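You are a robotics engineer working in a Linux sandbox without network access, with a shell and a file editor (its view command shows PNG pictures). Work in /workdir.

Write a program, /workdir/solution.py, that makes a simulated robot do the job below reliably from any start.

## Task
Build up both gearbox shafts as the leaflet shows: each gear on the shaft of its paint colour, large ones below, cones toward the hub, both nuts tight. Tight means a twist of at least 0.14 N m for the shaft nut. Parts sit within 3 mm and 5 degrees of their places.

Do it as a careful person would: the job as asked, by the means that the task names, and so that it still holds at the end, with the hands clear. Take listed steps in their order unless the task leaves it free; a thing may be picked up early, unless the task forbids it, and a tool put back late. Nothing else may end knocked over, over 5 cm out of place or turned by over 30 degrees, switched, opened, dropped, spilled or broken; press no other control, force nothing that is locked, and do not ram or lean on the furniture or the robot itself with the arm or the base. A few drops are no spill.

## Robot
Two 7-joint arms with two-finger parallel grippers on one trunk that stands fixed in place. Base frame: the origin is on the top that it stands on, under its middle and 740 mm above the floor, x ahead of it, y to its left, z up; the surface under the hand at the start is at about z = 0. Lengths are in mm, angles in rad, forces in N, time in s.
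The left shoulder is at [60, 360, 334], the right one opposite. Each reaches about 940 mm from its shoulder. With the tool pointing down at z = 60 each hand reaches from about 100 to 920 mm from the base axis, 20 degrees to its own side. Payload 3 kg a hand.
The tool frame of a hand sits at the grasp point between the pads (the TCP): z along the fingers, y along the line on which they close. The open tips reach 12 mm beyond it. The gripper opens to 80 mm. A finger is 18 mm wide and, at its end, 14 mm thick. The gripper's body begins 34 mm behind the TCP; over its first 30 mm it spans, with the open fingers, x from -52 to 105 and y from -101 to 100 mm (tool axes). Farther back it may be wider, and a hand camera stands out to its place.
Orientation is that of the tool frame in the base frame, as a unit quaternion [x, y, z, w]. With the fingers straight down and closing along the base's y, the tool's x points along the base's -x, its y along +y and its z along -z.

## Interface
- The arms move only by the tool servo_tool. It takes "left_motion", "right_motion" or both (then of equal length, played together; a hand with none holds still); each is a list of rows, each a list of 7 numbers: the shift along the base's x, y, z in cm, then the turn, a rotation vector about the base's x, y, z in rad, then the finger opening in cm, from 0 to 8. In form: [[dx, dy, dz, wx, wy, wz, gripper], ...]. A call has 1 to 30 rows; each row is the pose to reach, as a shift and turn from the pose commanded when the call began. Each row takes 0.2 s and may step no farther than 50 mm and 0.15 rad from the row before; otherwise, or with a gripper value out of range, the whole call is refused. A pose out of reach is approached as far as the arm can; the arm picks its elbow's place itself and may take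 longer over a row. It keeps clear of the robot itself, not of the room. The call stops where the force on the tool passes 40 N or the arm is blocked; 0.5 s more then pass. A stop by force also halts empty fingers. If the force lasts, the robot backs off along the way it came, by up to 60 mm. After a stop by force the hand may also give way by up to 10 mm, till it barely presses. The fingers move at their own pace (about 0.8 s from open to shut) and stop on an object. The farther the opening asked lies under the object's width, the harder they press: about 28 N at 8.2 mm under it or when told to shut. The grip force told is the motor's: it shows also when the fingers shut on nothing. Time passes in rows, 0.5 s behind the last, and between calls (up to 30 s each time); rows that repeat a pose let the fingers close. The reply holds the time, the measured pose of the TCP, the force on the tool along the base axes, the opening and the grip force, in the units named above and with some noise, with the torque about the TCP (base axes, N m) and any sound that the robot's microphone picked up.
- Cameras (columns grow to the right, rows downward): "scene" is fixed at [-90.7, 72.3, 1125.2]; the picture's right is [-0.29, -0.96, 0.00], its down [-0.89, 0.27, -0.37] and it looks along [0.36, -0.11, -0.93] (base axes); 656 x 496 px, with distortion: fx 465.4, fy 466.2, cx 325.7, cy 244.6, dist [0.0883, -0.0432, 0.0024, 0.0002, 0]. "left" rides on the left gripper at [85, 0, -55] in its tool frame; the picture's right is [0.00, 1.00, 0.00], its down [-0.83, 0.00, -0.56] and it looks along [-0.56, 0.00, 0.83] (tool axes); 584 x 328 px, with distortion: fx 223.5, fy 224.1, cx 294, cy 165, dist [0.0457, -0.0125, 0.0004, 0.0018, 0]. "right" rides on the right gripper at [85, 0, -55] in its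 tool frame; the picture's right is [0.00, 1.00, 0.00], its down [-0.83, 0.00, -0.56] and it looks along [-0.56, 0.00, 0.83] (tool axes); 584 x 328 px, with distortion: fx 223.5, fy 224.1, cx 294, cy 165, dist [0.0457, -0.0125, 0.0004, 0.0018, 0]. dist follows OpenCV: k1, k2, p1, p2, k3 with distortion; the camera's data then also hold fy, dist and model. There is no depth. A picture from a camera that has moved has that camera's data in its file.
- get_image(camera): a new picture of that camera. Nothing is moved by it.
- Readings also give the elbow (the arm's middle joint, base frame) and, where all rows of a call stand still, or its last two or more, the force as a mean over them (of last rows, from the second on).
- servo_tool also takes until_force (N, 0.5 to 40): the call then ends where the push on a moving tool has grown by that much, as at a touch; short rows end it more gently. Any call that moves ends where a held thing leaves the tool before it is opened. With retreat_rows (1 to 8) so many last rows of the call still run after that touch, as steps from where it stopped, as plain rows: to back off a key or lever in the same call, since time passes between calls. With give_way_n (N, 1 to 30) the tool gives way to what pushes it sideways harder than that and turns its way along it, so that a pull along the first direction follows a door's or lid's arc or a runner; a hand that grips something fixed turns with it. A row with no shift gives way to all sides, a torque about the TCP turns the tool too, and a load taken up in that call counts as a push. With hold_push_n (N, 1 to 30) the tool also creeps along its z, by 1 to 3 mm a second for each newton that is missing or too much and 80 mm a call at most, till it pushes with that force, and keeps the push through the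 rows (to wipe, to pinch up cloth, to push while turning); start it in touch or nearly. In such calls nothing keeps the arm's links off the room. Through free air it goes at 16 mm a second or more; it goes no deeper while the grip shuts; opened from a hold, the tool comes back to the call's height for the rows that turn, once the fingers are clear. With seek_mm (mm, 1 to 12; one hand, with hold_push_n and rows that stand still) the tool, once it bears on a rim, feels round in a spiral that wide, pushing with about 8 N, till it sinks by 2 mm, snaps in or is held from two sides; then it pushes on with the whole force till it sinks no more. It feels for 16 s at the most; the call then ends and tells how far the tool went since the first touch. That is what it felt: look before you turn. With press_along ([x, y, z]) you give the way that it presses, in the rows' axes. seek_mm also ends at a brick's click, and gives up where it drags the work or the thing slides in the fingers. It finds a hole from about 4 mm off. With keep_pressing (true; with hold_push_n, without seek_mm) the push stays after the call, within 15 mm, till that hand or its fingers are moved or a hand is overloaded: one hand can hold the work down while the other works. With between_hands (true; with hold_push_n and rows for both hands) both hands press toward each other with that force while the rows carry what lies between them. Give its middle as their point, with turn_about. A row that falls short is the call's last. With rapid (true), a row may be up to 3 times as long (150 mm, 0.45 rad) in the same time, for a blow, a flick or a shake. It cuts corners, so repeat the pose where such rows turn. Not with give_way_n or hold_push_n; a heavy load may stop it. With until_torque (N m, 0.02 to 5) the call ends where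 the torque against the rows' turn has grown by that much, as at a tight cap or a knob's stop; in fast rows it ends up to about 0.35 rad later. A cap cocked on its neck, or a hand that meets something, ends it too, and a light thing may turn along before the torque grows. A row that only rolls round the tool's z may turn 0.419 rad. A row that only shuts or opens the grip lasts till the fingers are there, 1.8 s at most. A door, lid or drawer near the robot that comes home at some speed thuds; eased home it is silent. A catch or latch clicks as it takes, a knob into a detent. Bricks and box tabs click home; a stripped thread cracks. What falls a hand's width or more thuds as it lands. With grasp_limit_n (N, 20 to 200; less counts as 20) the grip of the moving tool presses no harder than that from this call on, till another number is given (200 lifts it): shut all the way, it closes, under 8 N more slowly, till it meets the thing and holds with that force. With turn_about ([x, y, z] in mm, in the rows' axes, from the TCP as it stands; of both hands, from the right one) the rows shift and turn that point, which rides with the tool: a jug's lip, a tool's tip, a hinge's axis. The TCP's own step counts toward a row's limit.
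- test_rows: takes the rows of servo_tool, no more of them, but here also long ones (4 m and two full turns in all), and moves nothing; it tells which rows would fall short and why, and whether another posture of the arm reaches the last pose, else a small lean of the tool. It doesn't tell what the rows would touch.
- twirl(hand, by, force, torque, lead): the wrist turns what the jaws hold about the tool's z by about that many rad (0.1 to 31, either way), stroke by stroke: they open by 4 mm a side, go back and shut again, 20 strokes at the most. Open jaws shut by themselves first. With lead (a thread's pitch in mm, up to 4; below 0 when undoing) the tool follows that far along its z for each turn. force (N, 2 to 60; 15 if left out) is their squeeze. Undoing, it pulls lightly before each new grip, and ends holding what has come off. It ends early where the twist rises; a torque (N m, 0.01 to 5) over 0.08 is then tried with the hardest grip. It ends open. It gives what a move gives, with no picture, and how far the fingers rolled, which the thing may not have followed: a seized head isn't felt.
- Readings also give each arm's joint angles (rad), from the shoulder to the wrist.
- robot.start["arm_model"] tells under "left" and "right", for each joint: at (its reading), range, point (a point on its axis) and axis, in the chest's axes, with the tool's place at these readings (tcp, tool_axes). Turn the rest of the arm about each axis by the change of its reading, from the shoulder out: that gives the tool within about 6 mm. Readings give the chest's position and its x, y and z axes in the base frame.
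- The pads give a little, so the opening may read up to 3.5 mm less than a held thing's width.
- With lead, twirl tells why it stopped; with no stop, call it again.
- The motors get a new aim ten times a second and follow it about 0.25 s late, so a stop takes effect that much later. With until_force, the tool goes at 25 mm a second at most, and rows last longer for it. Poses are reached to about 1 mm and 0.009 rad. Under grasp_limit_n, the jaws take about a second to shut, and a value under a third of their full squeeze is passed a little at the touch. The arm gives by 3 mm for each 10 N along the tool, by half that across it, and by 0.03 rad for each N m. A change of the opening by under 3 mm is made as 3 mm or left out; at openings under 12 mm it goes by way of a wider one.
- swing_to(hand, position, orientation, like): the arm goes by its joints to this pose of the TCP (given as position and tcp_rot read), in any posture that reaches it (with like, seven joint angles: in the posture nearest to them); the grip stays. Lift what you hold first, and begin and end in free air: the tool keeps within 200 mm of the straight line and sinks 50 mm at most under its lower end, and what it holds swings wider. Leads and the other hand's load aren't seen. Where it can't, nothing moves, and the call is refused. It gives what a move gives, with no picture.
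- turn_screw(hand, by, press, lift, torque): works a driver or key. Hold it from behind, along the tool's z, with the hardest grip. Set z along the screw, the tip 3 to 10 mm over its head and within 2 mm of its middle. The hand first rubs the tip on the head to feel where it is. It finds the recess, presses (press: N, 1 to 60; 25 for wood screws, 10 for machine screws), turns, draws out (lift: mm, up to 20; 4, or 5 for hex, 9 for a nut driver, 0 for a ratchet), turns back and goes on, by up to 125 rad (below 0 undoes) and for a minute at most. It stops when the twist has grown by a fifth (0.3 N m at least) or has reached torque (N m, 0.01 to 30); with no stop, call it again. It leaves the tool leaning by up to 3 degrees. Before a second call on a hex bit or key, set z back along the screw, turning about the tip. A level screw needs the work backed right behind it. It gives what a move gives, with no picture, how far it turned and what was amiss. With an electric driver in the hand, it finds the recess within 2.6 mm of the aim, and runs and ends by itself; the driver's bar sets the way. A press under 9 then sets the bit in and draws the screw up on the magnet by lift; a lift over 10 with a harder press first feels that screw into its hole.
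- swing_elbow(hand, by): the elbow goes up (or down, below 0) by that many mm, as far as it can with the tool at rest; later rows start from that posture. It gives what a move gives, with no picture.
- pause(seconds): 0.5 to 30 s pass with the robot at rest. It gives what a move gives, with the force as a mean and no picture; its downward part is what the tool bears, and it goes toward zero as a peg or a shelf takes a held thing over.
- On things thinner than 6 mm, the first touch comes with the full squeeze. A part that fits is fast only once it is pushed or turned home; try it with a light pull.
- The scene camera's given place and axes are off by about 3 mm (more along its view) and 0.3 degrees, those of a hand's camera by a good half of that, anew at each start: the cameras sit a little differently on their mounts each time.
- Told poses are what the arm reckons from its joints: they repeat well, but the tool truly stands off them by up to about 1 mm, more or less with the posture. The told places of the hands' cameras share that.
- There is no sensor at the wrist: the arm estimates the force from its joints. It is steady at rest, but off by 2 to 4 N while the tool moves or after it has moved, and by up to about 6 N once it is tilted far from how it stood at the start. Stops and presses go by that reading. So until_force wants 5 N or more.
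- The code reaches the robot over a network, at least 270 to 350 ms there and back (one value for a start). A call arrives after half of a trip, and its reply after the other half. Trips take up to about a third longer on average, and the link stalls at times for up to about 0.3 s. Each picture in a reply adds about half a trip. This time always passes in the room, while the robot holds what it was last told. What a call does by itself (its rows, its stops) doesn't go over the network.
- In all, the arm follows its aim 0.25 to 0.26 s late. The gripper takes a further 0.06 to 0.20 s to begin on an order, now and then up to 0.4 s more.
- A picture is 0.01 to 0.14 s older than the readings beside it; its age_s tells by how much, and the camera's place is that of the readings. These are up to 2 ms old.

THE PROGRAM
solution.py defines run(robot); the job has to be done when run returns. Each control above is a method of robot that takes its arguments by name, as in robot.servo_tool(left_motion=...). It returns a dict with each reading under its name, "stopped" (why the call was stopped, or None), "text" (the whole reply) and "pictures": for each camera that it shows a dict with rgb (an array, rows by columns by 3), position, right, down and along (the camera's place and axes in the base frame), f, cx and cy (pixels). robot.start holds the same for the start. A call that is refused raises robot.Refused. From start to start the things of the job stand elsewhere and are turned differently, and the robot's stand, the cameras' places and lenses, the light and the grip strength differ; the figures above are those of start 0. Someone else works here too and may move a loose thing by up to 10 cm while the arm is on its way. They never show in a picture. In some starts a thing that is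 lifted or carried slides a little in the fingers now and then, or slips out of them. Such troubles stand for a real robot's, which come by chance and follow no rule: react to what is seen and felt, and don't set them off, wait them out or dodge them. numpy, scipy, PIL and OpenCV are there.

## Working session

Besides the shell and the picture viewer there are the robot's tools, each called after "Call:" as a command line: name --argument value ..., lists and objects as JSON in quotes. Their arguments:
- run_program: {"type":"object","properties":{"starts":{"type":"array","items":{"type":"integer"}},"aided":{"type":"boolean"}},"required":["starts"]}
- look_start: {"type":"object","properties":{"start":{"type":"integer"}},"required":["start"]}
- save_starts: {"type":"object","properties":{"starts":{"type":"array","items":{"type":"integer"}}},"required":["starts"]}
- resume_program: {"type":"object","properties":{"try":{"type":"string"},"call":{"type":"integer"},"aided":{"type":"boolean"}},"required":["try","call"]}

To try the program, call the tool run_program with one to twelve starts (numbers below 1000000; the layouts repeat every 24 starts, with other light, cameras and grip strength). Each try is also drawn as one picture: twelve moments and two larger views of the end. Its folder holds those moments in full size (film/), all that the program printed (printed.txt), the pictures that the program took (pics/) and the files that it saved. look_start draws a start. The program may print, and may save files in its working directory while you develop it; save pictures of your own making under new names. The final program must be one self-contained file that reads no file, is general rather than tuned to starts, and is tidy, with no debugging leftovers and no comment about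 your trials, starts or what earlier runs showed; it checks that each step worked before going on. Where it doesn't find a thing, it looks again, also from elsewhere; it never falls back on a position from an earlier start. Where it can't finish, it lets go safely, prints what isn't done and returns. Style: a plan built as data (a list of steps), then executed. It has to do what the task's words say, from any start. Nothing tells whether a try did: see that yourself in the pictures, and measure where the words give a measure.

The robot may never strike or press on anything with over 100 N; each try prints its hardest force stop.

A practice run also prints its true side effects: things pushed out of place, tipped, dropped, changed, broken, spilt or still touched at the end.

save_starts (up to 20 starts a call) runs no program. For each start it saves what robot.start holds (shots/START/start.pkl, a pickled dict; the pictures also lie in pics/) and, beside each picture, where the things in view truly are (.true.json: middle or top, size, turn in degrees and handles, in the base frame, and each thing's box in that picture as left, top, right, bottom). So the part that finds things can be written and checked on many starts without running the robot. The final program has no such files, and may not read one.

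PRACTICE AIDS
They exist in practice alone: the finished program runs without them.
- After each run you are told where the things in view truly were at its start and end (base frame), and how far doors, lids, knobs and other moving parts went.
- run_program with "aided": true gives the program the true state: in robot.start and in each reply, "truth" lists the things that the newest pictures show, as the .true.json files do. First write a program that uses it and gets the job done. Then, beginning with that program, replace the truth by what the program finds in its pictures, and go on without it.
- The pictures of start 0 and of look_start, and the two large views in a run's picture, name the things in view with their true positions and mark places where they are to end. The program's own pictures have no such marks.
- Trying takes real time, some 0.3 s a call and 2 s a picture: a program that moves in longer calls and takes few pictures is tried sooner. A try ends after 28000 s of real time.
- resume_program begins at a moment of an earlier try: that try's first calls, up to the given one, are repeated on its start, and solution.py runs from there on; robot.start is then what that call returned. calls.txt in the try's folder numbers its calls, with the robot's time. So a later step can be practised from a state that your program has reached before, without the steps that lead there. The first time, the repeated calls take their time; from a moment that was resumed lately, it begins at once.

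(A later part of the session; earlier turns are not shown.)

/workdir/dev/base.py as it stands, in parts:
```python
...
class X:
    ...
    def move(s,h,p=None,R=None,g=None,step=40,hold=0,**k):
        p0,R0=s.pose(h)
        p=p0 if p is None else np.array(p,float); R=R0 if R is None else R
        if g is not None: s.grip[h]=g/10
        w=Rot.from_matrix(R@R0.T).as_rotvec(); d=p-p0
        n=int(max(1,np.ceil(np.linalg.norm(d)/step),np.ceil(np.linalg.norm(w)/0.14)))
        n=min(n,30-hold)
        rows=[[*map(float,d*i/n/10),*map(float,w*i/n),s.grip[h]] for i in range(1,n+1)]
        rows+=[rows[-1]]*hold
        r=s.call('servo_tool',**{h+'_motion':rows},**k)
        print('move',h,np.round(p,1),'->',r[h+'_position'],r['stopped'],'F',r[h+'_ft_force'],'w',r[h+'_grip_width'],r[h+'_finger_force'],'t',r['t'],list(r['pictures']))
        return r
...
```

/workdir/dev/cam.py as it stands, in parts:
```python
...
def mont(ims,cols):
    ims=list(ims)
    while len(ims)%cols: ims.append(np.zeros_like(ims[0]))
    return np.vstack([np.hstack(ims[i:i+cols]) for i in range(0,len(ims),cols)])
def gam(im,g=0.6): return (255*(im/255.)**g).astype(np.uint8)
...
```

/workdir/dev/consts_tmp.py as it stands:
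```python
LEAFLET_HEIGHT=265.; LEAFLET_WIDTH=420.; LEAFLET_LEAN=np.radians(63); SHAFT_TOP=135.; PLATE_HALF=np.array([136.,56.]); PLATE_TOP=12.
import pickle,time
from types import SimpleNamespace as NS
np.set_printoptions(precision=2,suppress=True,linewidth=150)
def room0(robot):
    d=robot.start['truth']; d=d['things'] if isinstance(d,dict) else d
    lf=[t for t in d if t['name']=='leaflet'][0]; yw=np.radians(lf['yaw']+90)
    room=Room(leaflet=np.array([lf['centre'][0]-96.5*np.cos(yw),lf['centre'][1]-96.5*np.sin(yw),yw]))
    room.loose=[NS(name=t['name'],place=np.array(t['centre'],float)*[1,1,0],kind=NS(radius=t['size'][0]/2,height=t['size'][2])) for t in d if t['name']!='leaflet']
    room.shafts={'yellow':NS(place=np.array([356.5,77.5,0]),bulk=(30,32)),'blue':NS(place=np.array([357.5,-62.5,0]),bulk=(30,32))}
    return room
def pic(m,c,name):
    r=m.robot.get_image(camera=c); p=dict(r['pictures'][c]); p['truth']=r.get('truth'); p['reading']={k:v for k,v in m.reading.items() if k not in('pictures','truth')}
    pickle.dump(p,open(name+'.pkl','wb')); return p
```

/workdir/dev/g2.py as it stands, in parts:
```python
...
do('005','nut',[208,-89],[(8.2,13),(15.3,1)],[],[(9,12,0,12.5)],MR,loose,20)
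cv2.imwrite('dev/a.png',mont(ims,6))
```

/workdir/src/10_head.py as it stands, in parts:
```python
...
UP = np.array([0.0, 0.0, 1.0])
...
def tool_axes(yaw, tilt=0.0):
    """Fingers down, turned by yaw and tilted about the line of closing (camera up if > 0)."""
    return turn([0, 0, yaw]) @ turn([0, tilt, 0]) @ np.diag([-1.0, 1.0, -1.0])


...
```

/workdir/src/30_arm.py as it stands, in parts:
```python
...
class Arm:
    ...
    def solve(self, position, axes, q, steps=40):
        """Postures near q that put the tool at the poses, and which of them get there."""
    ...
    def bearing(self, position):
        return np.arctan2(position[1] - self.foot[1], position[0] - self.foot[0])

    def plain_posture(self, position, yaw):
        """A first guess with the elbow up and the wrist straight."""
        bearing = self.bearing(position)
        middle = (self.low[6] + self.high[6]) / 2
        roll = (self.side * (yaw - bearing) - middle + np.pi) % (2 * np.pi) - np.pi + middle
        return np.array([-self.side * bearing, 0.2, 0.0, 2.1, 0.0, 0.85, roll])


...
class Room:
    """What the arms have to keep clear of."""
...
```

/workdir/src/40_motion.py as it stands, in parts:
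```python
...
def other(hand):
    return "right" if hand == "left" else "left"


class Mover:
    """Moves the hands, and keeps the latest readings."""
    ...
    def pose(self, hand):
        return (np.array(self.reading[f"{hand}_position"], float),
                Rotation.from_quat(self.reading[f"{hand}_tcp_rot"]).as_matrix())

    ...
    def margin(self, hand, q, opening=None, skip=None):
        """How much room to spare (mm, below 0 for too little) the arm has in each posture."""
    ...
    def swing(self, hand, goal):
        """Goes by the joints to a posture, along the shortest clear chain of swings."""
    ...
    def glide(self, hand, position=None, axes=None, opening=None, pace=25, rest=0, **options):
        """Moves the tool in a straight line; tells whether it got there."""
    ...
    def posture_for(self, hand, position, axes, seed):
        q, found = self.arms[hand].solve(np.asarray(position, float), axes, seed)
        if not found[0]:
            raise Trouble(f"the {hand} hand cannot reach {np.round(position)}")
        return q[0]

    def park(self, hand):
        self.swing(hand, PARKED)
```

```bash
cd /workdir && cat dev/cam.py dev/geo.py dev/e4.py dev/e5.py dev/t3.py; ls runs/009_start0 runs/007_start0
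```

```text
import pickle,numpy as np,cv2,glob
def proj(p,P):
    d=np.asarray(P,float)-p['position']; z=d@p['along']; x=d@p['right']/z; y=d@p['down']/z
    k1,k2,p1,p2,k3=p['dist']; r2=x*x+y*y; g=1+k1*r2+k2*r2*r2
    return np.stack([(x*g+2*p1*x*y+p2*(r2+2*x*x))*p['f']+p['cx'],(y*g+p1*(r2+2*y*y)+2*p2*x*y)*p['fy']+p['cy']],-1)
def crop(p,P,half,size=480,flip=True):
    u=proj(p,P); d=np.linalg.norm(np.array(P)-p['position']); h=half/d*p['f']*1.1
    s=size/2/h*(-1 if flip else 1)
    M=np.array([[s,0,size/2-s*u[0]],[0,s,size/2-s*u[1]]])
    return cv2.warpAffine(p['rgb'][:,:,::-1],M,(size,size),flags=cv2.INTER_CUBIC)
def mont(ims,cols):
    ims=list(ims)
    while len(ims)%cols: ims.append(np.zeros_like(ims[0]))
    return np.vstack([np.hstack(ims[i:i+cols]) for i in range(0,len(ims),cols)])
def gam(im,g=0.6): return (255*(im/255.)**g).astype(np.uint8)
def ray(p,uv):
    K=np.array([[p['f'],0,p['cx']],[0,p['fy'],p['cy']],[0,0,1]])
    x,y=cv2.undistortPoints(np.array([[uv]],float),K,np.array(p['dist']))[0,0]
    d=p['along']+x*p['right']+y*p['down']; return d/np.linalg.norm(d)
def tri(obs):
    A=np.zeros((3,3));b=np.zeros(3)
    for p,uv in obs:
        d=ray(p,uv); M=np.eye(3)-np.outer(d,d); A+=M;b+=M@p['position']
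    X=np.linalg.solve(A,b); return X.round(1),[round(float(np.linalg.norm(proj(p,X)-uv)),1) for p,uv in obs]
def S(s,c='scene'): return pickle.load(open(f'shots/{s}/start.pkl','rb'))['pictures'][c]
import sys; sys.path.insert(0,'dev')
from cam import *
for f in ('src/10_head.py','src/50_view.py'): exec(open(f).read())
from types import SimpleNamespace as NS
np.set_printoptions(precision=2,suppress=True,linewidth=170)
I=np.eye(3)
def draw(v,shape,place,axes=I,half=45,size=500,zc=None):
    pts,_=outline(shape,place,axes,v.centre); P=place+pts@axes.T; c=P.mean(0) if zc is None else place+zc*axes[:,2]
    u=v.project(c); d=np.linalg.norm(c-v.centre); h=half/d*v.picture['f']*1.1; s=-size/2/h
    M=np.array([[s,0,size/2-s*u[0]],[0,s,size/2-s*u[1]]])
    im=gam(cv2.warpAffine((v.rgb*(0.6+0.4*v.free[:,:,None])).astype(np.uint8)[:,:,::-1].copy(),M,(size,size),flags=cv2.INTER_CUBIC),0.7)
    for q in v.project(P): cv2.circle(im,tuple(np.round((M@[*q,1])*8).astype(int).tolist()),10,(255,0,255),-1,cv2.LINE_AA,3)
    return im
def measure(groups,rims,walls,solids,mount_spread=(2,2,2,.003,.003,.003),mount0=None,searches=(5,3,2,1.5,1.5)):
    """groups: list of (view, place index); free: mount, places, each rim r,z"""
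    views,idx,places=groups
    rims=np.array(rims,float); walls=np.array(walls,float).reshape(-1,3); n=len(places); mount0=np.zeros(6) if mount0 is None else mount0
    x=np.hstack([mount0,np.ravel(places),rims.ravel(),walls[:,0]]); x0=x.copy()
    sp=np.hstack([mount_spread,[5]*(2*n),[3]*rims.size,[3]*len(walls)])
    def un(x): return x[:6],x[6:6+2*n].reshape(-1,2),x[6+2*n:6+2*n+rims.size].reshape(-1,2),x[6+2*n+rims.size:]
    for search in searches:
        m,pl,rr,ww=un(x); E=[]
        for v,i in zip(views,idx):
            v.set_mount(m)
            for k in range(len(rr)): E.append((v,i,0,k,find_edges(v,NS(rims=[rr[k]],walls=[],solids=solids),np.append(pl[i],0),I,search)))
            for k in range(len(ww)): E.append((v,i,1,k,find_edges(v,NS(rims=[],walls=[(ww[k],*walls[k,1:])],solids=solids),np.append(pl[i],0),I,search)))
        def res(x,rep=False):
            m,pl,rr,ww=un(x); out=[]; st={}
            for v in views: v.set_mount(m)
            for v,i,t,k,e in E:
                p=e.points.copy(); p[:,:2]=unit(p[:,:2])*(ww[k] if t else rr[k,0])
                if not t: p[:,2]=rr[k,1]
                d=((v.project(p+np.append(pl[i],0))-e.pixels)*e.normals).sum(1)
                out.append(e.weights*np.sign(d)*np.sqrt(np.log1p((3*d/search)**2))); st.setdefault((t,k),[]).append((len(d),e.expected,(abs(d)<0.5).sum(),e.weights.sum()))
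            if rep: return {k:np.sum(v,0).round() for k,v in st.items()}
            return np.hstack(out+[(x-x0)/sp])
        x=least_squares(res,x,x_scale=sp,max_nfev=15).x
    m,pl,rr,ww=un(x); st=res(x,True)
    print('mount',m[:3],m[3:]*1000,'places',pl.ravel())
    for k in range(len(rr)): print('  rim',rims[k],'->',rr[k],st[0,k])
    for k in range(len(ww)): print('  wall',walls[k],'->',ww[k].round(2),st[1,k])
    return m,pl,NS(rims=rr,walls=[(w,*z[1:]) for w,z in zip(ww,walls)],solids=solids)
def LV(path,hand=None):
    p=pickle.load(open(path,'rb')); tool=None
    if hand and 'reading' in p:
        r=p['reading']; tool=(np.array(r[hand+'_position']),Rotation.from_quat(r[hand+'_tcp_rot']).as_matrix(),r[hand+'_grip_width'])
    return View(p,tool=tool)
import pickle,time
def run(robot):
    np.set_printoptions(precision=2,suppress=True,linewidth=150)
    m=Mover(robot,Room())
    def pic(c,name):
        r=robot.get_image(camera=c); p=dict(r['pictures'][c]); p['truth']=r.get('truth'); p['reading']={k:v for k,v in m.reading.items() if k not in('pictures','truth')}
        pickle.dump(p,open(name+'.pkl','wb'))
    order=sorted(HANDS,key=lambda h:-abs(m.pose(h)[0][1]))
    def view(h,az):
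        a=m.arms[h]; yaw=a.side*np.radians(az); pos=a.foot+370*np.array([np.cos(yaw),np.sin(yaw),0])+350*UP
        m.swing(h,m.posture_for(h,pos,tool_axes(yaw,np.radians(25)),a.plain_posture(pos,yaw)))
        print(h,az,m.pose(h)[0]-pos,m.posture(h),m.reading['t'])
        pic(h,f'survey_{h}_{az}')
    for h in order: view(h,35)
    for h in order:
        view(h,-10); view(h,-55); m.park(h)
    pic('scene','survey_scene')
def run(robot):
    m=Mover(robot,room0(robot)); print(robot.start['truth'].keys() if isinstance(robot.start['truth'],dict) else robot.start['truth'][0])
    m.park('right'); h='left'; a=m.arms[h]
    Y=m.room.shafts['yellow'].place; B=m.room.shafts['blue'].place
    def go(pos,yaw,tilt=0):
        m.swing(h,m.posture_for(h,pos,tool_axes(yaw,tilt),a.plain_posture(pos,yaw)))
    b=a.bearing(Y)
    def err(tag): 
        p,R=m.pose(h); print(tag,p-m.aim[h][0],Rotation.from_matrix(R@m.aim[h][1].T).as_rotvec()*1000,m.reading[h+'_ft_force'],m.reading['t'])
    go(Y+170*UP,b); err('swing')
    for k,dy in enumerate((0,1.5,-1.5,-3.0)):
        m.glide(h,Y+165*UP,tool_axes(b+dy),rest=1); err('yaw'); pic(m,h,f'Y{k}')
    go(Y+170*UP,b)
    m.glide(h,Y+230*UP,tool_axes(b,0.5),rest=1); pic(m,h,'Y4')
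    go(B+[40,45,165],-1.8,-0.5); pic(m,h,'B2')
    go(B+[70,45,125],-2.2,-0.6); pic(m,h,'B3')
    go(B+165*UP,a.bearing(B)); pic(m,h,'B0')
    m.park('left'); h='right'; a=m.arms[h]
    for nm,P,yaw in (('brg',[553,-340,0],0),('SB',[155,248,0],2.4)):
        if nm=='SB': continue
        P=np.array(P,float)
        go(P+60*UP,yaw); pic(m,h,nm+'_mid')
        go(P+[61,0,79],yaw,0.35); pic(m,h,nm+'_top')
        go(P+[10,0,55],yaw,-0.4); pic(m,h,nm+'_side')
    go(B+165*UP,a.bearing(B)); pic(m,h,'B1')
import json,pickle,time,sys
for f in ('src/10_head.py','dev/consts_tmp.py','src/30_arm.py'): exec(open(f).read())
from types import SimpleNamespace as NS
np.set_printoptions(precision=2,suppress=True,linewidth=170)
st=pickle.load(open('shots/0/start.pkl','rb')); arms={h:Arm(st,h) for h in HANDS}
L=json.load(open('dev/layouts.json'))
PARK=np.array([-1.2,-0.2,0,2.2,0,1.14,0])
def gaps(h,q,room,skip):
    a=arms[h]; o=arms['left' if h=='right' else 'right']; S=a.spheres(q); far=a.owners>=3; end=a.owners>=5; near=a.owners<=2
    own=sphere_gap(S[:,end],a.radii[end],S[:,near],a.radii[near])
    oth=sphere_gap(S[:,far],a.radii[far],o.spheres(PARK),o.radii)
    mast=sphere_gap(S[:,far],a.radii[far],MAST[None,:,:3],MAST[:,3])
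    rm=(np.minimum(room.gap(S[:,far],skip),S[:,far,2])-a.radii[far]).min(1)
    return np.stack([own,oth,mast,rm],1)
def cands(h,pos,room,skip):
    a=arms[h]; Rs=[];Q=[];info=[]
    for tilt in np.radians([0,-12,15,28,40]):
        for yaw in np.radians(np.arange(0,360,15)):
            for q5 in (0,1.3,-1.3,2.5,-2.5):
                q=a.plain_posture(pos,yaw)
                if q5:
                    q[[1,3,4,5]]=0.4,2.6,q5,0.2-0.1*abs(q5); q[6]=(q[6]-q5+0.785+np.pi)%(2*np.pi)-np.pi-0.785
                Q.append(q);Rs.append(tool_axes(yaw,tilt));info.append((tilt,yaw))
    Rs=np.array(Rs);info=np.array(info)
    q,ok=a.solve(pos,Rs,np.array(Q))
    q,Rs,info=q[ok],Rs[ok],info[ok]
    if not len(q): return []
    q2,ok=a.solve(pos-50*Rs[:,:,2],Rs,q,10)
    g=np.minimum(gaps(h,q,room,skip),gaps(h,q2,room,skip)); sl=np.minimum(a.slack(q),a.slack(q2))
    sc=np.minimum((g-[20,20,10,0]).min(1),sl*300)
    return [(sc[i],h,np.degrees(info[i]).round(),q[i],g[i].round(),sl[i].round(2)) for i in np.where(ok)[0]]
if __name__=='__main__':
  for s,d in L.items():
    lf=[t for t in d if t['name']=='leaflet'][0]; yw=np.radians(lf['yaw']+90)
    room=Room(leaflet=np.array([lf['centre'][0]-96.5*np.cos(yw),lf['centre'][1]-96.5*np.sin(yw),yw]))
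    room.loose=[NS(name=t['name'],place=np.array(t['centre'],float),kind=NS(radius=t['size'][0]/2,height=t['size'][2])) for t in d if t['name']!='leaflet']
    for p in room.loose:
        r=sorted(np.linalg.norm(p.place[:2]-arms[h].foot[:2]) for h in HANDS)
        if not((r[0]<190) or np.hypot(*p.place[:2])<150 or room.leaflet_gap(p.place)<50): continue
        pos=p.place*[1,1,0]+[0,0,15 if 'large' not in p.name else 30]
        c=sorted([x for h in HANDS for x in cands(h,pos,room,p)],key=lambda x:-x[0])
        print(s,p.name,p.place[:2],np.round(r))
        v=[x for x in c if x[2][0]==0]
        if v: print('    vert',round(v[0][0]),*v[0][1:])
        if not v or v[0][0]<25: print('    best',round(c[0][0]),*c[0][1:])
runs/007_start0:
calls.txt
film
film.png
pics
printed.txt
solution.py
survey_left_-10.pkl
survey_left_-55.pkl
survey_left_35.pkl
survey_right_-10.pkl
survey_right_-55.pkl
survey_right_35.pkl
survey_scene.pkl

runs/009_start0:
B0.pkl
B1.pkl
B2.pkl
B3.pkl
Y0.pkl
Y1.pkl
Y2.pkl
Y3.pkl
Y4.pkl
brg_mid.pkl
brg_side.pkl
brg_top.pkl
calls.txt
film
film.png
pics
printed.txt
solution.py
```

View /workdir/start0/pics/000_scene.png

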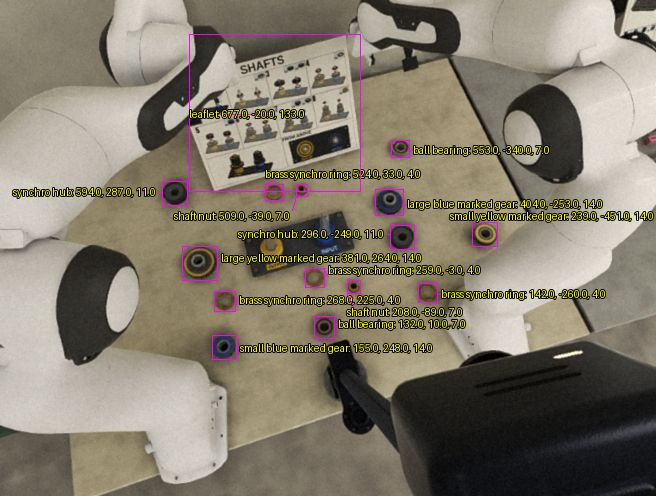

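```bash
cd /workdir && sed -i 's/SHAFT_TOP=135./SHAFT_TOP=138./; s/PLATE_TOP=12./PLATE_TOP=14./' dev/consts_tmp.py && cat > dev/e6.py <<'EOF'

GR={'ball bearing':(17,50,38),'large yellow marked gear':(31,34,52),'large blue marked gear':(31,34,52),'brass synchro ring':(13.5,47,70),'synchro hub':(20,60,77),
    'small yellow marked gear':(26,60,95),'small blue marked gear':(26,54,95),'shaft nut':(15.5,25,122)}
def choose(m,part,hands,yaws=None):
    gz,gw,_=GR[part.name]; pos=part.place+gz*UP; out=[]
    for h in hands:
        a=m.arms[h]; Q=[];Rs=[];info=[]
        for tilt in np.radians([0]):
            for yaw in (np.radians(np.arange(0,360,15)) if yaws is None else yaws):
                for q5 in (0,2.5,-2.5):
                    q=a.plain_posture(pos,yaw)
                    if q5:
                        q[[1,3,4,5]]=0.4,2.6,q5,0.2-0.1*abs(q5); q[6]=(q[6]-q5+0.785+np.pi)%(2*np.pi)-np.pi-0.785
                    Q.append(q);Rs.append(tool_axes(yaw,tilt));info.append((tilt,yaw))
        Rs=np.array(Rs);info=np.array(info)
        q,ok=a.solve(pos,Rs,np.array(Q)); q,Rs,info=q[ok],Rs[ok],info[ok]
        if not len(q): continue
        q2,ok=a.solve(pos-60*Rs[:,:,2],Rs,q,10)
        g=np.minimum(m.margin(h,q,gw+16,part),m.margin(h,q2,gw+16,part))
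        for i in np.where(ok)[0]: out.append((min(g[i],15)-8*abs(q[i,4])-3*abs(q[i,6]+0.785),h,info[i],q2[i],g[i]))
    return max(out,key=lambda c:c[0])
def st(m,h,tag): 
    r=m.reading; print(f"{tag:10s} t={r['t']:.1f}",m.pose(h)[0],np.array(r[h+'_ft_force']),r[h+'_grip_width'],r[h+'_finger_force'],r['stopped'],r.get('sound'))
def near(room,name,xy): return min([p for p in room.loose if p.name==name],key=lambda p:np.linalg.norm(p.place[:2]-xy))
def fetch(m,part,h,yaws=None):
    gz,gw,seat=GR[part.name]; m.park(other(h))
    _,h,(tilt,yaw),q,g=choose(m,part,[h],yaws); print(part.name,h,np.degrees(yaw),g)
    m.swing(h,q); R=tool_axes(yaw,tilt); pos=part.place+gz*UP
    m.glide(h,pos+60*UP,R,opening=gw+16,rest=1)
    pic(m,h,f'hover_{len(m.room.loose)}')
    m.glide(h,pos,R,pace=20,rest=1); st(m,h,'down')
    m.glide(h,opening=0); st(m,h,'shut')
    m.room.loose.remove(part)
    m.glide(h,pos+60*UP,rest=2); st(m,h,'lift')
    m.load[h]=np.array([[0,0,gz-part.kind.height/2,part.kind.radius]])
def put(m,part,h,S):
    gz,gw,seat=GR[part.name]; a=m.arms[h]; yaw=a.bearing(S); top=S+(138+12+gz)*UP
    m.swing(h,m.posture_for(h,top+25*UP,tool_axes(yaw),a.plain_posture(top,yaw)))
    m.glide(h,top,tool_axes(yaw),rest=2); st(m,h,'over'); pic(m,h,f'over_{len(m.room.loose)}')
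    m.glide(h,S+max(107,seat+gz+1)*UP,pace=10,until_force=10,rest=1); st(m,h,'lowered'); pic(m,h,f'low_{len(m.room.loose)}')
    m.glide(h,opening=gw+16,rest=2); st(m,h,'open'); print(m.reading['text'][-200:]); m.load[h]=None
    m.glide(h,S+165*UP,rest=1); p=pic(m,h,f'after_{len(m.room.loose)}')
    for t in p['truth']:
        if np.linalg.norm(np.array(t['centre'][:2])-S[:2])<30: print('   ',t['name'],t['centre'],t['tilt'])
def run(robot):
    m=Mover(robot,room0(robot)); R=m.room
    Y=R.shafts['yellow'].place=np.array([360.3,80.1,0]); B=R.shafts['blue'].place=np.array([360.2,-60.2,0])
    for name,xy,h in (('ball bearing',(553,-340),'right'),('large yellow marked gear',(381,264),'left'),('brass synchro ring',(268,225),'left'),('synchro hub',(594,287),'left'),
        ('brass synchro ring',(259,-3),'left'),('small yellow marked gear',(239,-451),'right')):
        p=near(R,name,xy); fetch(m,p,h); put(m,p,h,Y)
    print([t for t in robot.start['truth'] if 'nut' in t['name']])
EOF
cat src/10_head.py dev/consts_tmp.py src/30_arm.py src/40_motion.py dev/e6.py > solution.py
```

```text
(no output)
```

Call:
run_program --starts '[0]' --aided true

```text
start 0: the program crashed; ended at 12 s after 6 calls; force stops 0; side effects: gs bearing1 is still touched; picture: runs/010_start0/film.png
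truly, at the start (base frame, mm): ball bearing middle [132.0, 10.0, 7.0], turned 157.0 degrees; large yellow marked gear middle [381.0, 264.0, 14.0], turned 29.0 degrees; brass synchro ring middle [268.0, 225.0, 4.0], turned 156.0 degrees; synchro hub middle [594.0, 287.0, 11.0], turned -64.0 degrees; brass synchro ring middle [524.0, 33.0, 4.0], turned 161.0 degrees; small yellow marked gear middle [239.0, -451.0, 14.0], turned -46.0 degrees; ball bearing middle [553.0, -340.0, 7.0], turned -122.0 degrees; large blue marked gear middle [404.0, -253.0, 14.0], turned 43.0 degrees; brass synchro ring middle [259.0, -3.0, 4.0], turned -120.0 degrees; synchro hub middle [296.0, -249.0, 11.0], turned 114.0 degrees; brass synchro ring middle [142.0, -260.0, 4.0], turned -113.0 degrees; small blue marked gear middle [155.0, 248.0, 14.0], turned -137.0 degrees; shaft nut middle [509.0, -39.0, 7.0], turned -142.0 degrees; shaft nut middle [208.0, -89.0, 7.0], turned -22.0 degrees; leaflet middle [677.0, -20.0, 133.0], turned -88.0 degrees
truly, at the end (base frame, mm): ball bearing middle [132.0, 10.0, 7.0], turned 157.0 degrees; large yellow marked gear middle [381.0, 264.0, 14.0], turned 29.0 degrees; brass synchro ring middle [268.0, 225.0, 4.0], turned 156.0 degrees; synchro hub middle [594.0, 287.0, 11.0], turned -64.0 degrees; brass synchro ring middle [524.0, 33.0, 4.0], turned 161.0 degrees; small yellow marked gear middle [239.0, -451.0, 14.0], turned -46.0 degrees; ball bearing middle [553.0, -340.0, 7.0], turned -122.0 degrees; large blue marked gear middle [404.0, -253.0, 14.0], turned 43.0 degrees; brass synchro ring middle [259.0, -3.0, 4.0], turned -120.0 degrees; synchro hub middle [296.0, -249.0, 11.0], turned 114.0 degrees; brass synchro ring middle [142.0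, -260.0, 4.0], turned -113.0 degrees; small blue marked gear middle [155.0, 248.0, 14.0], turned -137.0 degrees; shaft nut middle [509.0, -39.0, 7.0], turned -142.0 degrees; shaft nut middle [208.0, -89.0, 7.0], turned -22.0 degrees; leaflet middle [677.0, -20.0, 133.0], turned -88.0 degrees
ball bearing right 45.0 43.02647843107272
down       t=9.9 [ 553.3 -339.7   16.8] [-2.2  1.7  0. ] 66.0 0.1 None None
shut       t=11.9 [ 553.3 -339.7   16.9] [-2.1  1.9  0.1] 49.0 27.7 None None
Traceback (most recent call last):
  File "solution.py", line 415, in run
    p=near(R,name,xy); fetch(m,p,h); put(m,p,h,Y)
                       ~~~~~^^^^^^^
  File "solution.py", line 398, in fetch
    m.room.loose.remove(part)
    ~~~~~~~~~~~~~~~~~~~^^^^^^
ValueError: The truth value of an array with more than one element is ambiguous. Use a.any() or a.all()
```

```bash
cd /workdir && sed -i 's/m.room.loose.remove(part)/m.room.loose=[x for x in m.room.loose if x is not part]/' dev/e6.py && cat src/10_head.py dev/consts_tmp.py src/30_arm.py src/40_motion.py dev/e6.py > solution.py
```

```text
(no output)
```

Call:
run_program --starts '[0]' --aided true

```text
start 0: the program crashed; ended at 54 s after 32 calls; force stops 0; side effects: none; picture: runs/011_start0/film.png
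truly, at the start (base frame, mm): ball bearing middle [132.0, 10.0, 7.0], turned 157.0 degrees; large yellow marked gear middle [381.0, 264.0, 14.0], turned 29.0 degrees; brass synchro ring middle [268.0, 225.0, 4.0], turned 156.0 degrees; synchro hub middle [594.0, 287.0, 11.0], turned -64.0 degrees; brass synchro ring middle [524.0, 33.0, 4.0], turned 161.0 degrees; small yellow marked gear middle [239.0, -451.0, 14.0], turned -46.0 degrees; ball bearing middle [553.0, -340.0, 7.0], turned -122.0 degrees; large blue marked gear middle [404.0, -253.0, 14.0], turned 43.0 degrees; brass synchro ring middle [259.0, -3.0, 4.0], turned -120.0 degrees; synchro hub middle [296.0, -249.0, 11.0], turned 114.0 degrees; brass synchro ring middle [142.0, -260.0, 4.0], turned -113.0 degrees; small blue marked gear middle [155.0, 248.0, 14.0], turned -137.0 degrees; shaft nut middle [509.0, -39.0, 7.0], turned -142.0 degrees; shaft nut middle [208.0, -89.0, 7.0], turned -22.0 degrees; leaflet middle [677.0, -20.0, 133.0], turned -88.0 degrees
truly, at the end (base frame, mm): ball bearing middle [132.0, 10.0, 7.0], turned 157.0 degrees; large yellow marked gear middle [381.0, 264.0, 14.0], turned 29.0 degrees; brass synchro ring middle [268.0, 225.0, 4.0], turned 156.0 degrees; synchro hub middle [594.0, 287.0, 11.0], turned -64.0 degrees; brass synchro ring middle [524.0, 33.0, 4.0], turned 161.0 degrees; small yellow marked gear middle [239.0, -451.0, 14.0], turned -46.0 degrees; ball bearing middle [360.0, 80.0, 119.0], turned -113.0 degrees; large blue marked gear middle [404.0, -253.0, 14.0], turned 43.0 degrees; brass synchro ring middle [259.0, -3.0, 4.0], turned -120.0 degrees; synchro hub middle [296.0, -249.0, 11.0], turned 114.0 degrees; brass synchro ring middle [142.0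, -260.0, 4.0], turned -113.0 degrees; small blue marked gear middle [155.0, 248.0, 14.0], turned -137.0 degrees; shaft nut middle [509.0, -39.0, 7.0], turned -142.0 degrees; shaft nut middle [208.0, -89.0, 7.0], turned -22.0 degrees; leaflet middle [677.0, -20.0, 133.0], turned -88.0 degrees
1.   2.4 -0.4] 66.0 0.1 None None
shut       t=11.3 [ 552.9 -339.7   16.9] [-1.1  2.7  0. ] 48.8 28.6 None None
lift       t=13.1 [ 552.7 -340.3   77. ] [-0.2 -0.7 -1.1] 48.8 27.6 None None
over       t=17.3 [360.4  79.9 167. ] [-2.6  0.8 -1.5] 48.8 27.9 None None
lowered    t=20.7 [360.5  80.6 128.2] [-0.5  1.9 -6.5] 48.8 27.5 stopped in row 5 (right hand): the force on the tool changed by as much as was asked; the commanded pose now lies on the row's line, as far along as the tool got None
open       t=23.9 [360.5  80.6 128.1] [-0.9  0.6 -0.5] 66.0 0.0 None None
right_elbow: [158.0, -223.2, 614.0]
right joints allow a turn about the tool's z of: [2.793, -4.363]
chest position: [-0.1, -0.1, 333.8]
chest axes: [[1.0, 0.0, 0.0], [0.0, 1.0, 0.0], [0.0, 0.0, 1.0]]
    ball bearing [360.0, 80.0, 119.0] 2
large yellow marked gear left 300.0 25.153818775851843
down       t=39.2 [380.8 263.8  30.4] [-1.6 -1.5 -0.1] 50.0 0.0 None None
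shut       t=40.6 [380.9 263.8  30.5] [-1.8 -1.4 -0.4] 45.6 28.0 None None
lift       t=41.7 [381.2 263.5  60.9] [-2.1  0.  -0.7] 0.0 7.7 stopped in row 2 (left hand): the held thing left the tool; the commanded pose is now the measured one None
over       t=46.5 [360.5  80.2 181.3] [-2.  -1.  -0.6] 0.0 22.2 None None
lowered    t=49.5 [360.3  80.1 150.4] [-2.1  1.3  1.1] 0.0 21.8 stopped in row 5 (left hand): the force on the tool changed by as much as was asked; the commanded pose now lies on the row's line, as far along as the tool got None
open       t=52.0 [360.3  80.1 150.3] [-1.8  1.1  0. ] 49.6 0.0 None None
]
right_elbow: [66.0, -377.0, 660.1]
left joints allow a turn about the tool's z of: [3.665, -2.094]
chest position: [-0.1, -0.1, 333.8]
chest axes: [[1.0, 0.0, 0.0], [0.0, 1.0, 0.0], [0.0, 0.0, 1.0]]
    ball bearing [360.0, 80.0, 119.0] 2
brass synchro ring left 150.0 37.28431015679439
Traceback (most recent call last):
  File "solution.py", line 415, in run
    p=near(R,name,xy); fetch(m,p,h); put(m,p,h,Y)
                       ~~~~~^^^^^^^
  File "solution.py", line 393, in fetch
    m.swing(h,q); R=tool_axes(yaw,tilt); pos=part.place+gz*UP
    ~~~~~~~^^^^^
  File "solution.py", line 312, in swing
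    raise Trouble(f"the {hand} arm finds no clear way")
<run_path>.Trouble: the left arm finds no clear way
```

```bash
cd /workdir && ls runs/011_start0 && cat > dev/v.py <<'EOF'
import sys; sys.path.insert(0,'dev')
from cam import *
fs=sys.argv[2:]; cols=int(sys.argv[1])
ims=[]
for f in fs:
    p=pickle.load(open(f,'rb')); im=gam(cv2.resize(p['rgb'][::-1,::-1,::-1],None,fx=1.5,fy=1.5,interpolation=cv2.INTER_CUBIC),0.75)
    cv2.putText(im,f.split('/')[-1],(5,20),0,0.6,(0,255,255),2); ims.append(im)
cv2.imwrite('dev/a.png',mont(ims,cols))
EOF
python dev/v.py 2 runs/011_start0/{hover_14,over_13,low_13,after_13,hover_13,over_12}.pkl
```

```text
after_12.pkl
after_13.pkl
calls.txt
film
film.png
hover_13.pkl
hover_14.pkl
low_12.pkl
low_13.pkl
over_12.pkl
over_13.pkl
pics
printed.txt
solution.py
```

View /workdir/dev/a.png

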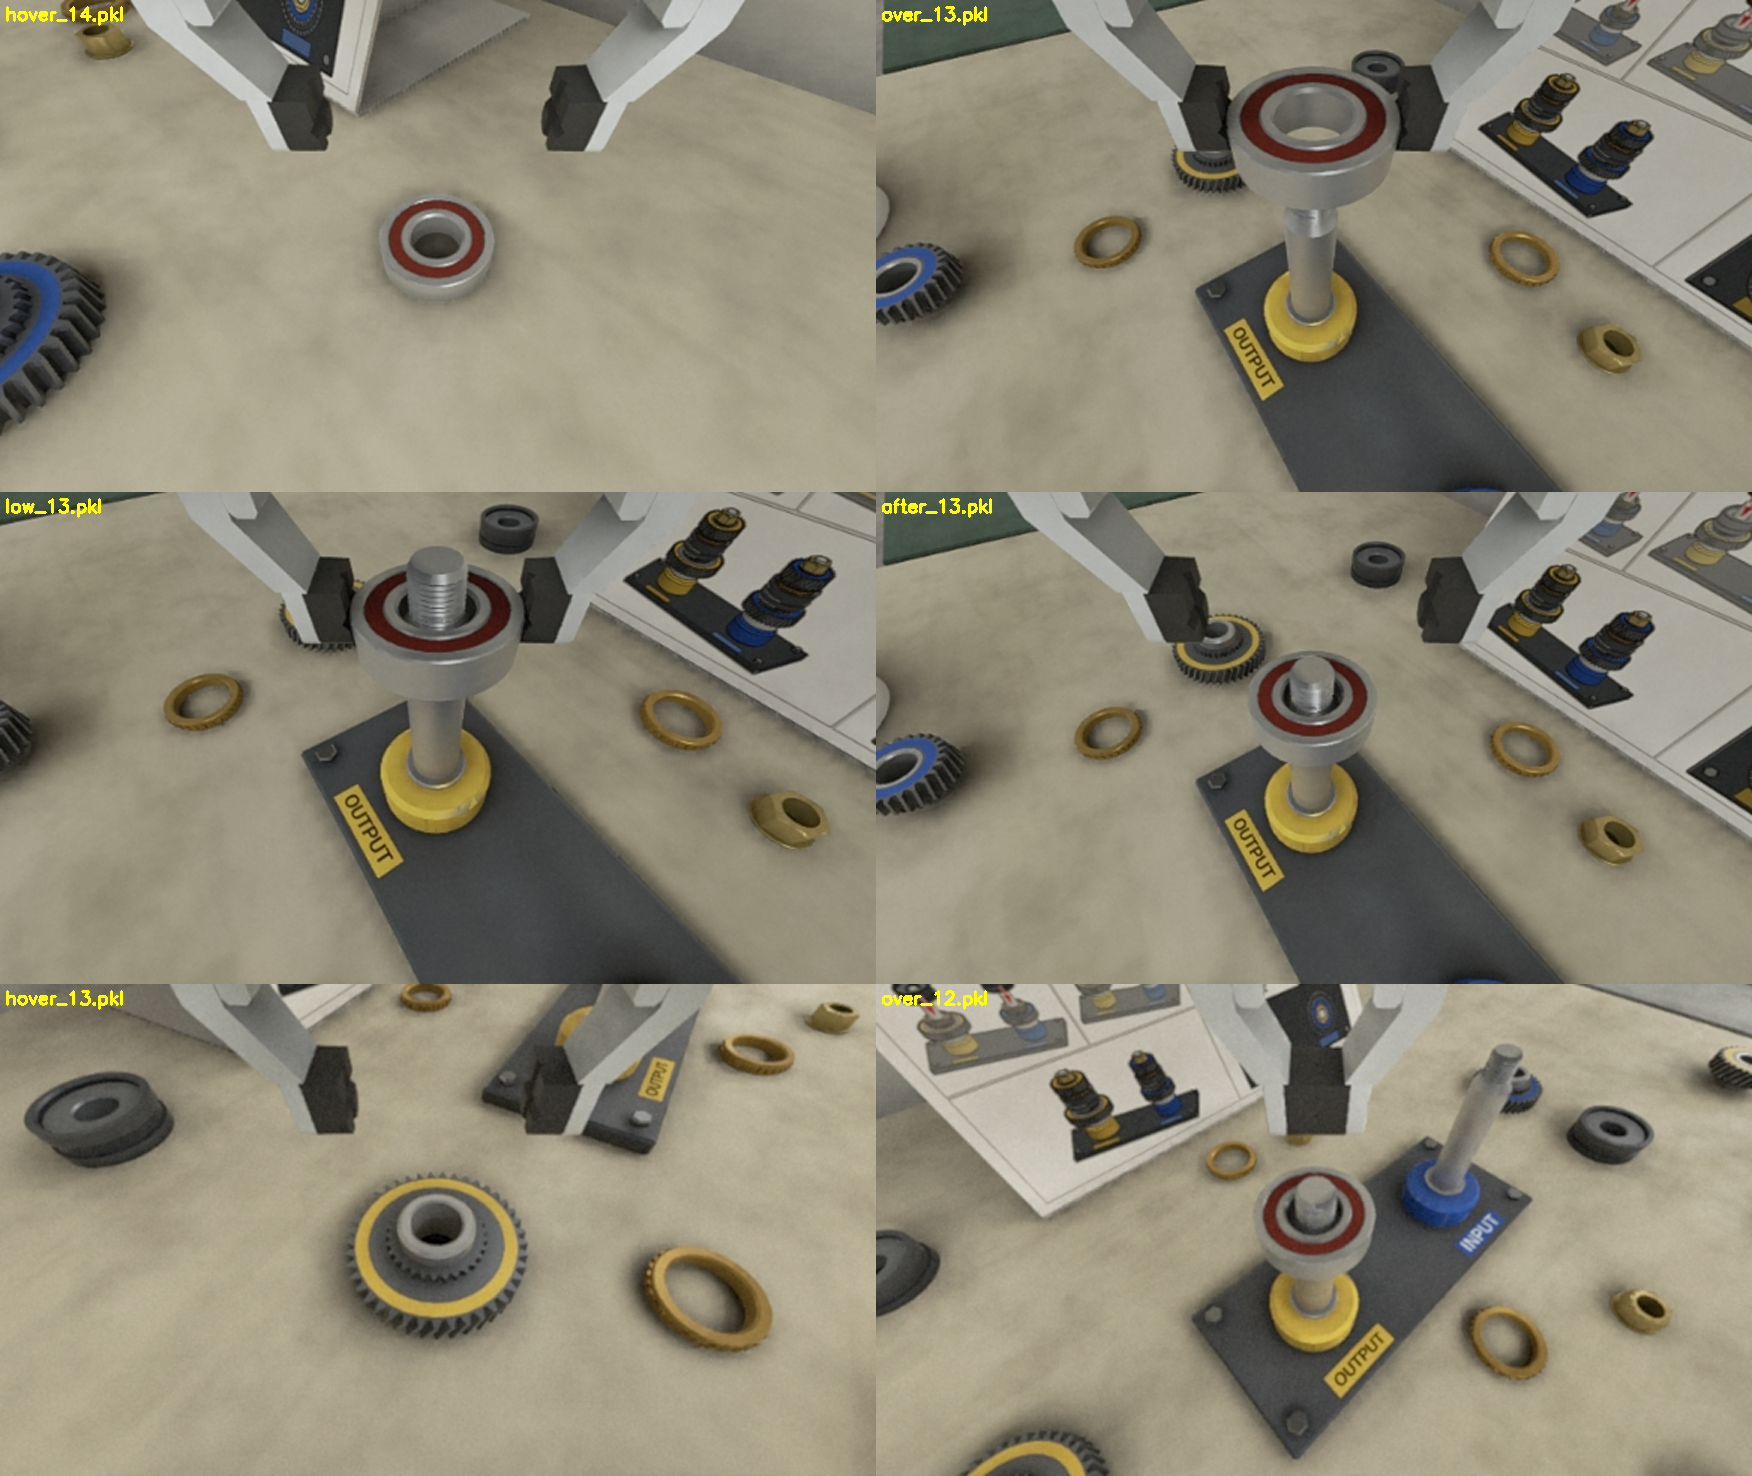

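```bash
cd /workdir && cut -c1-200 runs/011_start0/calls.txt | head -20; python - <<'EOF'
import pickle
p=pickle.load(open('runs/011_start0/over_13.pkl','rb'))
print([t for t in p['truth'] if 'bear' in t['name']]); print(p['reading']['text'])
p=pickle.load(open('runs/011_start0/low_13.pkl','rb'))
print([t for t in p['truth'] if 'bear' in t['name']]); print(p['reading']['text'])
EOF
```

```text
1 3.5 s swing_to
2 5.7 s swing_to
3 7.2 s servo_tool
4 7.6 s get_image
5 9.4 s servo_tool
6 11.3 s servo_tool
7 13.1 s servo_tool
8 15.7 s swing_to
9 17.3 s servo_tool
10 17.6 s get_image
11 20.7 s servo_tool
12 21.0 s get_image
13 23.9 s servo_tool
14 25.4 s servo_tool
15 25.7 s get_image
16 28.8 s swing_to
17 31.8 s swing_to
18 35.3 s swing_to
19 37.0 s servo_tool
20 37.4 s get_image
[{'name': 'ball bearing', 'centre': [132.0, 10.0, 7.0], 'size': [50.0, 50.0, 14.0], 'yaw': 157.0, 'tilt': 0, 'foot_top_z': [0.0, 14.0]}, {'name': 'ball bearing', 'centre': [361.0, 80.0, 157.0], 'size': [50.0, 50.0, 14.0], 'yaw': -111.0, 'tilt': 0, 'foot_top_z': [150.0, 165.0]}]
t: 17.3
left_position: [237.0, 816.7, 368.1]
left_tcp_rot: [-0.564, 0.826, 0.0, 0.001]
left_ft_force: [-1.1, -1.8, -1.9]
left_mean force: [-1.09, -1.79, -1.81]
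left_wrist_torque: [0.3, -0.04, -0.04]
left_grip_width: 80.0
left_finger_force: 0.1
left_joint angles: [-1.18, -0.201, -0.019, 2.201, -0.005, 1.138, 0.003]
left_elbow: [65.0, 377.0, 660.0]
right_position: [360.4, 79.9, 167.0]
right_tcp_rot: [-0.467, 0.884, 0.0, 0.003]
right_ft_force: [-2.6, 0.8, -1.5]
right_mean force: [-2.41, 0.68, -1.76]
right_wrist_torque: [-0.05, -0.15, 0.09]
right_grip_width: 48.8
right_finger_force: 27.9
right_joint angles: [0.934, 0.201, 0.038, 2.283, -0.016, 0.653, 0.01]
right_elbow: [143.0, -243.2, 627.1]
right joints allow a turn about the tool's z of: [2.094, -4.363]
chest position: [-0.1, -0.1, 333.8]
chest axes: [[1.0, 0.0, 0.0], [0.0, 1.0, 0.0], [0.0, 0.0, 1.0]]
[{'name': 'ball bearing', 'centre': [132.0, 10.0, 7.0], 'size': [50.0, 50.0, 14.0], 'yaw': 157.0, 'tilt': 0, 'foot_top_z': [0.0, 14.0]}, {'name': 'ball bearing', 'centre': [360.0, 80.0, 119.0], 'size': [50.0, 50.0, 14.0], 'yaw': -113.0, 'tilt': 2, 'foot_top_z': [111.0, 127.0]}]
t: 20.7
left_position: [237.0, 816.7, 368.1]
left_tcp_rot: [-0.564, 0.826, 0.001, 0.0]
left_ft_force: [-1.6, -1.7, -2.0]
left_wrist_torque: [0.32, -0.12, -0.07]
left_grip_width: 80.0
left_finger_force: 0.1
left_joint angles: [-1.18, -0.201, -0.019, 2.201, -0.005, 1.138, 0.003]
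left_elbow: [65.0, 377.0, 660.0]
right_position: [360.5, 80.6, 128.2]
right_tcp_rot: [-0.468, 0.884, 0.0, 0.003]
right_ft_force: [-0.5, 1.9, -6.5]
right_wrist_torque: [-0.02, -0.11, 0.17]
right_grip_width: 48.8
right_finger_force: 27.5
right_joint angles: [0.929, 0.286, 0.042, 2.288, -0.026, 0.562, 0.017]
right_elbow: [158.0, -223.2, 614.0]
right joints allow a turn about the tool's z of: [2.793, -4.363]
chest position: [-0.1, -0.1, 333.8]
chest axes: [[1.0, 0.0, -0.0001], [0.0, 1.0, 0.0], [0.0001, 0.0, 1.0]]
stopped in row 5 (right hand): the force on the tool changed by as much as was asked; the commanded pose now lies on the row's line, as far along as the tool got
```

```bash
cd /workdir && cat > dev/e7.py <<'EOF'
def st(m,h,tag): 
    r=m.reading; print(f"{tag:10s} t={r['t']:.1f}",m.pose(h)[0],np.array(r[h+'_ft_force']),np.array(r[h+'_wrist_torque']),r[h+'_grip_width'],(r['stopped'] or '')[:60],r.get('sound') or '')
def tr(m,h,S,name='x'):
    p=pic(m,h,name)
    for t in p['truth']:
        if np.linalg.norm(np.array(t['centre'][:2])-S[:2])<30: print('   ',t['name'],t['centre'],t['tilt'],t['foot_top_z'])
def run(robot):
    m=Mover(robot,Room()); h='right'; m.asked[h]=0
    Y=np.array([360.3,80.1,0]); m.aim[h]=(Y+167*UP,tool_axes(m.arms[h].bearing(Y)))
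    Y=Y+[-0.5,-0.2,0]
    for z in (150,140,136,133,130,127,124,120,115,110):
        m.glide(h,Y+z*UP,pace=5,rest=2); st(m,h,f'z{z}'); tr(m,h,Y)
        if m.reading[h+'_ft_force'][2]<-25: break
    m.glide(h,opening=66,rest=2); st(m,h,'open'); tr(m,h,Y)
    m.glide(h,Y+165*UP); tr(m,h,Y)
EOF
cat src/10_head.py dev/consts_tmp.py src/30_arm.py src/40_motion.py dev/e7.py > solution.py
```

```text
(no output)
```

Call:
resume_program --try "011_start0" --call 9 --aided true

```text
start 0: the program ran to its end; ended at 43 s after 24 calls; force stops 0; side effects: none; picture: runs/012_start0/film.png
truly, at the start (base frame, mm): ball bearing middle [132.0, 10.0, 7.0], turned 157.0 degrees; large yellow marked gear middle [381.0, 264.0, 14.0], turned 29.0 degrees; brass synchro ring middle [268.0, 225.0, 4.0], turned 156.0 degrees; synchro hub middle [594.0, 287.0, 11.0], turned -64.0 degrees; brass synchro ring middle [524.0, 33.0, 4.0], turned 161.0 degrees; small yellow marked gear middle [239.0, -451.0, 14.0], turned -46.0 degrees; ball bearing middle [553.0, -340.0, 7.0], turned -122.0 degrees; large blue marked gear middle [404.0, -253.0, 14.0], turned 43.0 degrees; brass synchro ring middle [259.0, -3.0, 4.0], turned -120.0 degrees; synchro hub middle [296.0, -249.0, 11.0], turned 114.0 degrees; brass synchro ring middle [142.0, -260.0, 4.0], turned -113.0 degrees; small blue marked gear middle [155.0, 248.0, 14.0], turned -137.0 degrees; shaft nut middle [509.0, -39.0, 7.0], turned -142.0 degrees; shaft nut middle [208.0, -89.0, 7.0], turned -22.0 degrees; leaflet middle [677.0, -20.0, 133.0], turned -88.0 degrees
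truly, at the end (base frame, mm): ball bearing middle [132.0, 10.0, 7.0], turned 157.0 degrees; large yellow marked gear middle [381.0, 264.0, 14.0], turned 29.0 degrees; brass synchro ring middle [268.0, 225.0, 4.0], turned 156.0 degrees; synchro hub middle [594.0, 287.0, 11.0], turned -64.0 degrees; brass synchro ring middle [524.0, 33.0, 4.0], turned 161.0 degrees; small yellow marked gear middle [239.0, -451.0, 14.0], turned -46.0 degrees; ball bearing middle [360.0, 80.0, 103.0], turned -113.0 degrees; large blue marked gear middle [404.0, -253.0, 14.0], turned 43.0 degrees; brass synchro ring middle [259.0, -3.0, 4.0], turned -120.0 degrees; synchro hub middle [296.0, -249.0, 11.0], turned 114.0 degrees; brass synchro ring middle [142.0, -260.0, 4.0], turned -113.0 degrees; small blue marked gear middle [155.0, 248.0, 14.0], turned -137.0 degrees; shaft nut middle [509.0, -39.0, 7.0], turned -142.0 degrees; shaft nut middle [208.0, -89.0, 7.0], turned -22.0 degrees; leaflet middle [677.0, -20.0, 133.0], turned -88.0 degrees
z150       t=19.4 [359.4  80.  150.1] [-1.1  0.9 -2.3] [-0.02 -0.04  0.05] 48.8  
    ball bearing [360.0, 80.0, 140.0] 0 [133.0, 147.0]
z140       t=21.5 [359.6  79.9 139.8] [-1.7  0.1 -1.8] [ 0.11 -0.1   0.02] 48.8  
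    ball bearing [360.0, 80.0, 130.0] 0 [123.0, 137.0]
z136       t=23.4 [359.6  80.  136.5] [-1.4  0.8 -1.9] [ 0.06 -0.04  0.04] 48.8  
    ball bearing [360.0, 80.0, 126.0] 0 [119.0, 133.0]
z133       t=25.4 [359.6  80.1 134.5] [-1.6  0.1  1.2] [ 0.08 -0.02  0.08] 48.8  
    ball bearing [360.0, 80.0, 125.0] 0 [118.0, 132.0]
z130       t=27.4 [359.6  80.2 131.9] [-1.5  0.   3.1] [ 0.1  -0.06  0.1 ] 48.8  
    ball bearing [360.0, 80.0, 122.0] 0 [115.0, 129.0]
z127       t=29.3 [359.9  80.6 130.8] [-1.4  0.8  6.3] [0.06 0.03 0.06] 48.8  
    ball bearing [360.0, 81.0, 121.0] 0 [114.0, 128.0]
z124       t=31.3 [360.3  80.6 129.3] [-1.5 -0.5 10.2] [0.12 0.05 0.09] 48.8  
    ball bearing [360.0, 81.0, 120.0] 1 [112.0, 128.0]
z120       t=33.4 [360.1  80.5 122.2] [-1.3 -0.8 15.7] [0.15 0.   0.02] 48.8  
    ball bearing [360.0, 80.0, 113.0] 1 [105.0, 121.0]
z115       t=35.4 [360.2  80.5 117.7] [-1.2 -1.1 16.1] [ 0.16 -0.02  0.05] 48.8  
    ball bearing [360.0, 80.0, 108.0] 1 [101.0, 116.0]
z110       t=37.3 [359.9  80.6 112.5] [-1.1 -0.8 15.6] [0.22 0.04 0.08] 48.8  
    ball bearing [360.0, 80.0, 103.0] 1 [96.0, 111.0]
open       t=40.1 [359.9  80.6 112.4] [-1.1 -0.6  0.5] [0.25 0.04 0.08] 66.0  
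    ball bearing [360.0, 80.0, 103.0] 1 [96.0, 111.0]
    ball bearing [360.0, 80.0, 103.0] 1 [96.0, 111.0]
```

```bash
cd /workdir && python - <<'EOF'
s=open('dev/e7.py').read()
s=s.replace("for z in (150,140,136,133,130,127,124,120,115,110):","for z in (150,139):")
open('dev/e7b.py','w').write(s)
EOF
cat src/10_head.py dev/consts_tmp.py src/30_arm.py src/40_motion.py dev/e7b.py > solution.py
```

```text
(no output)
```

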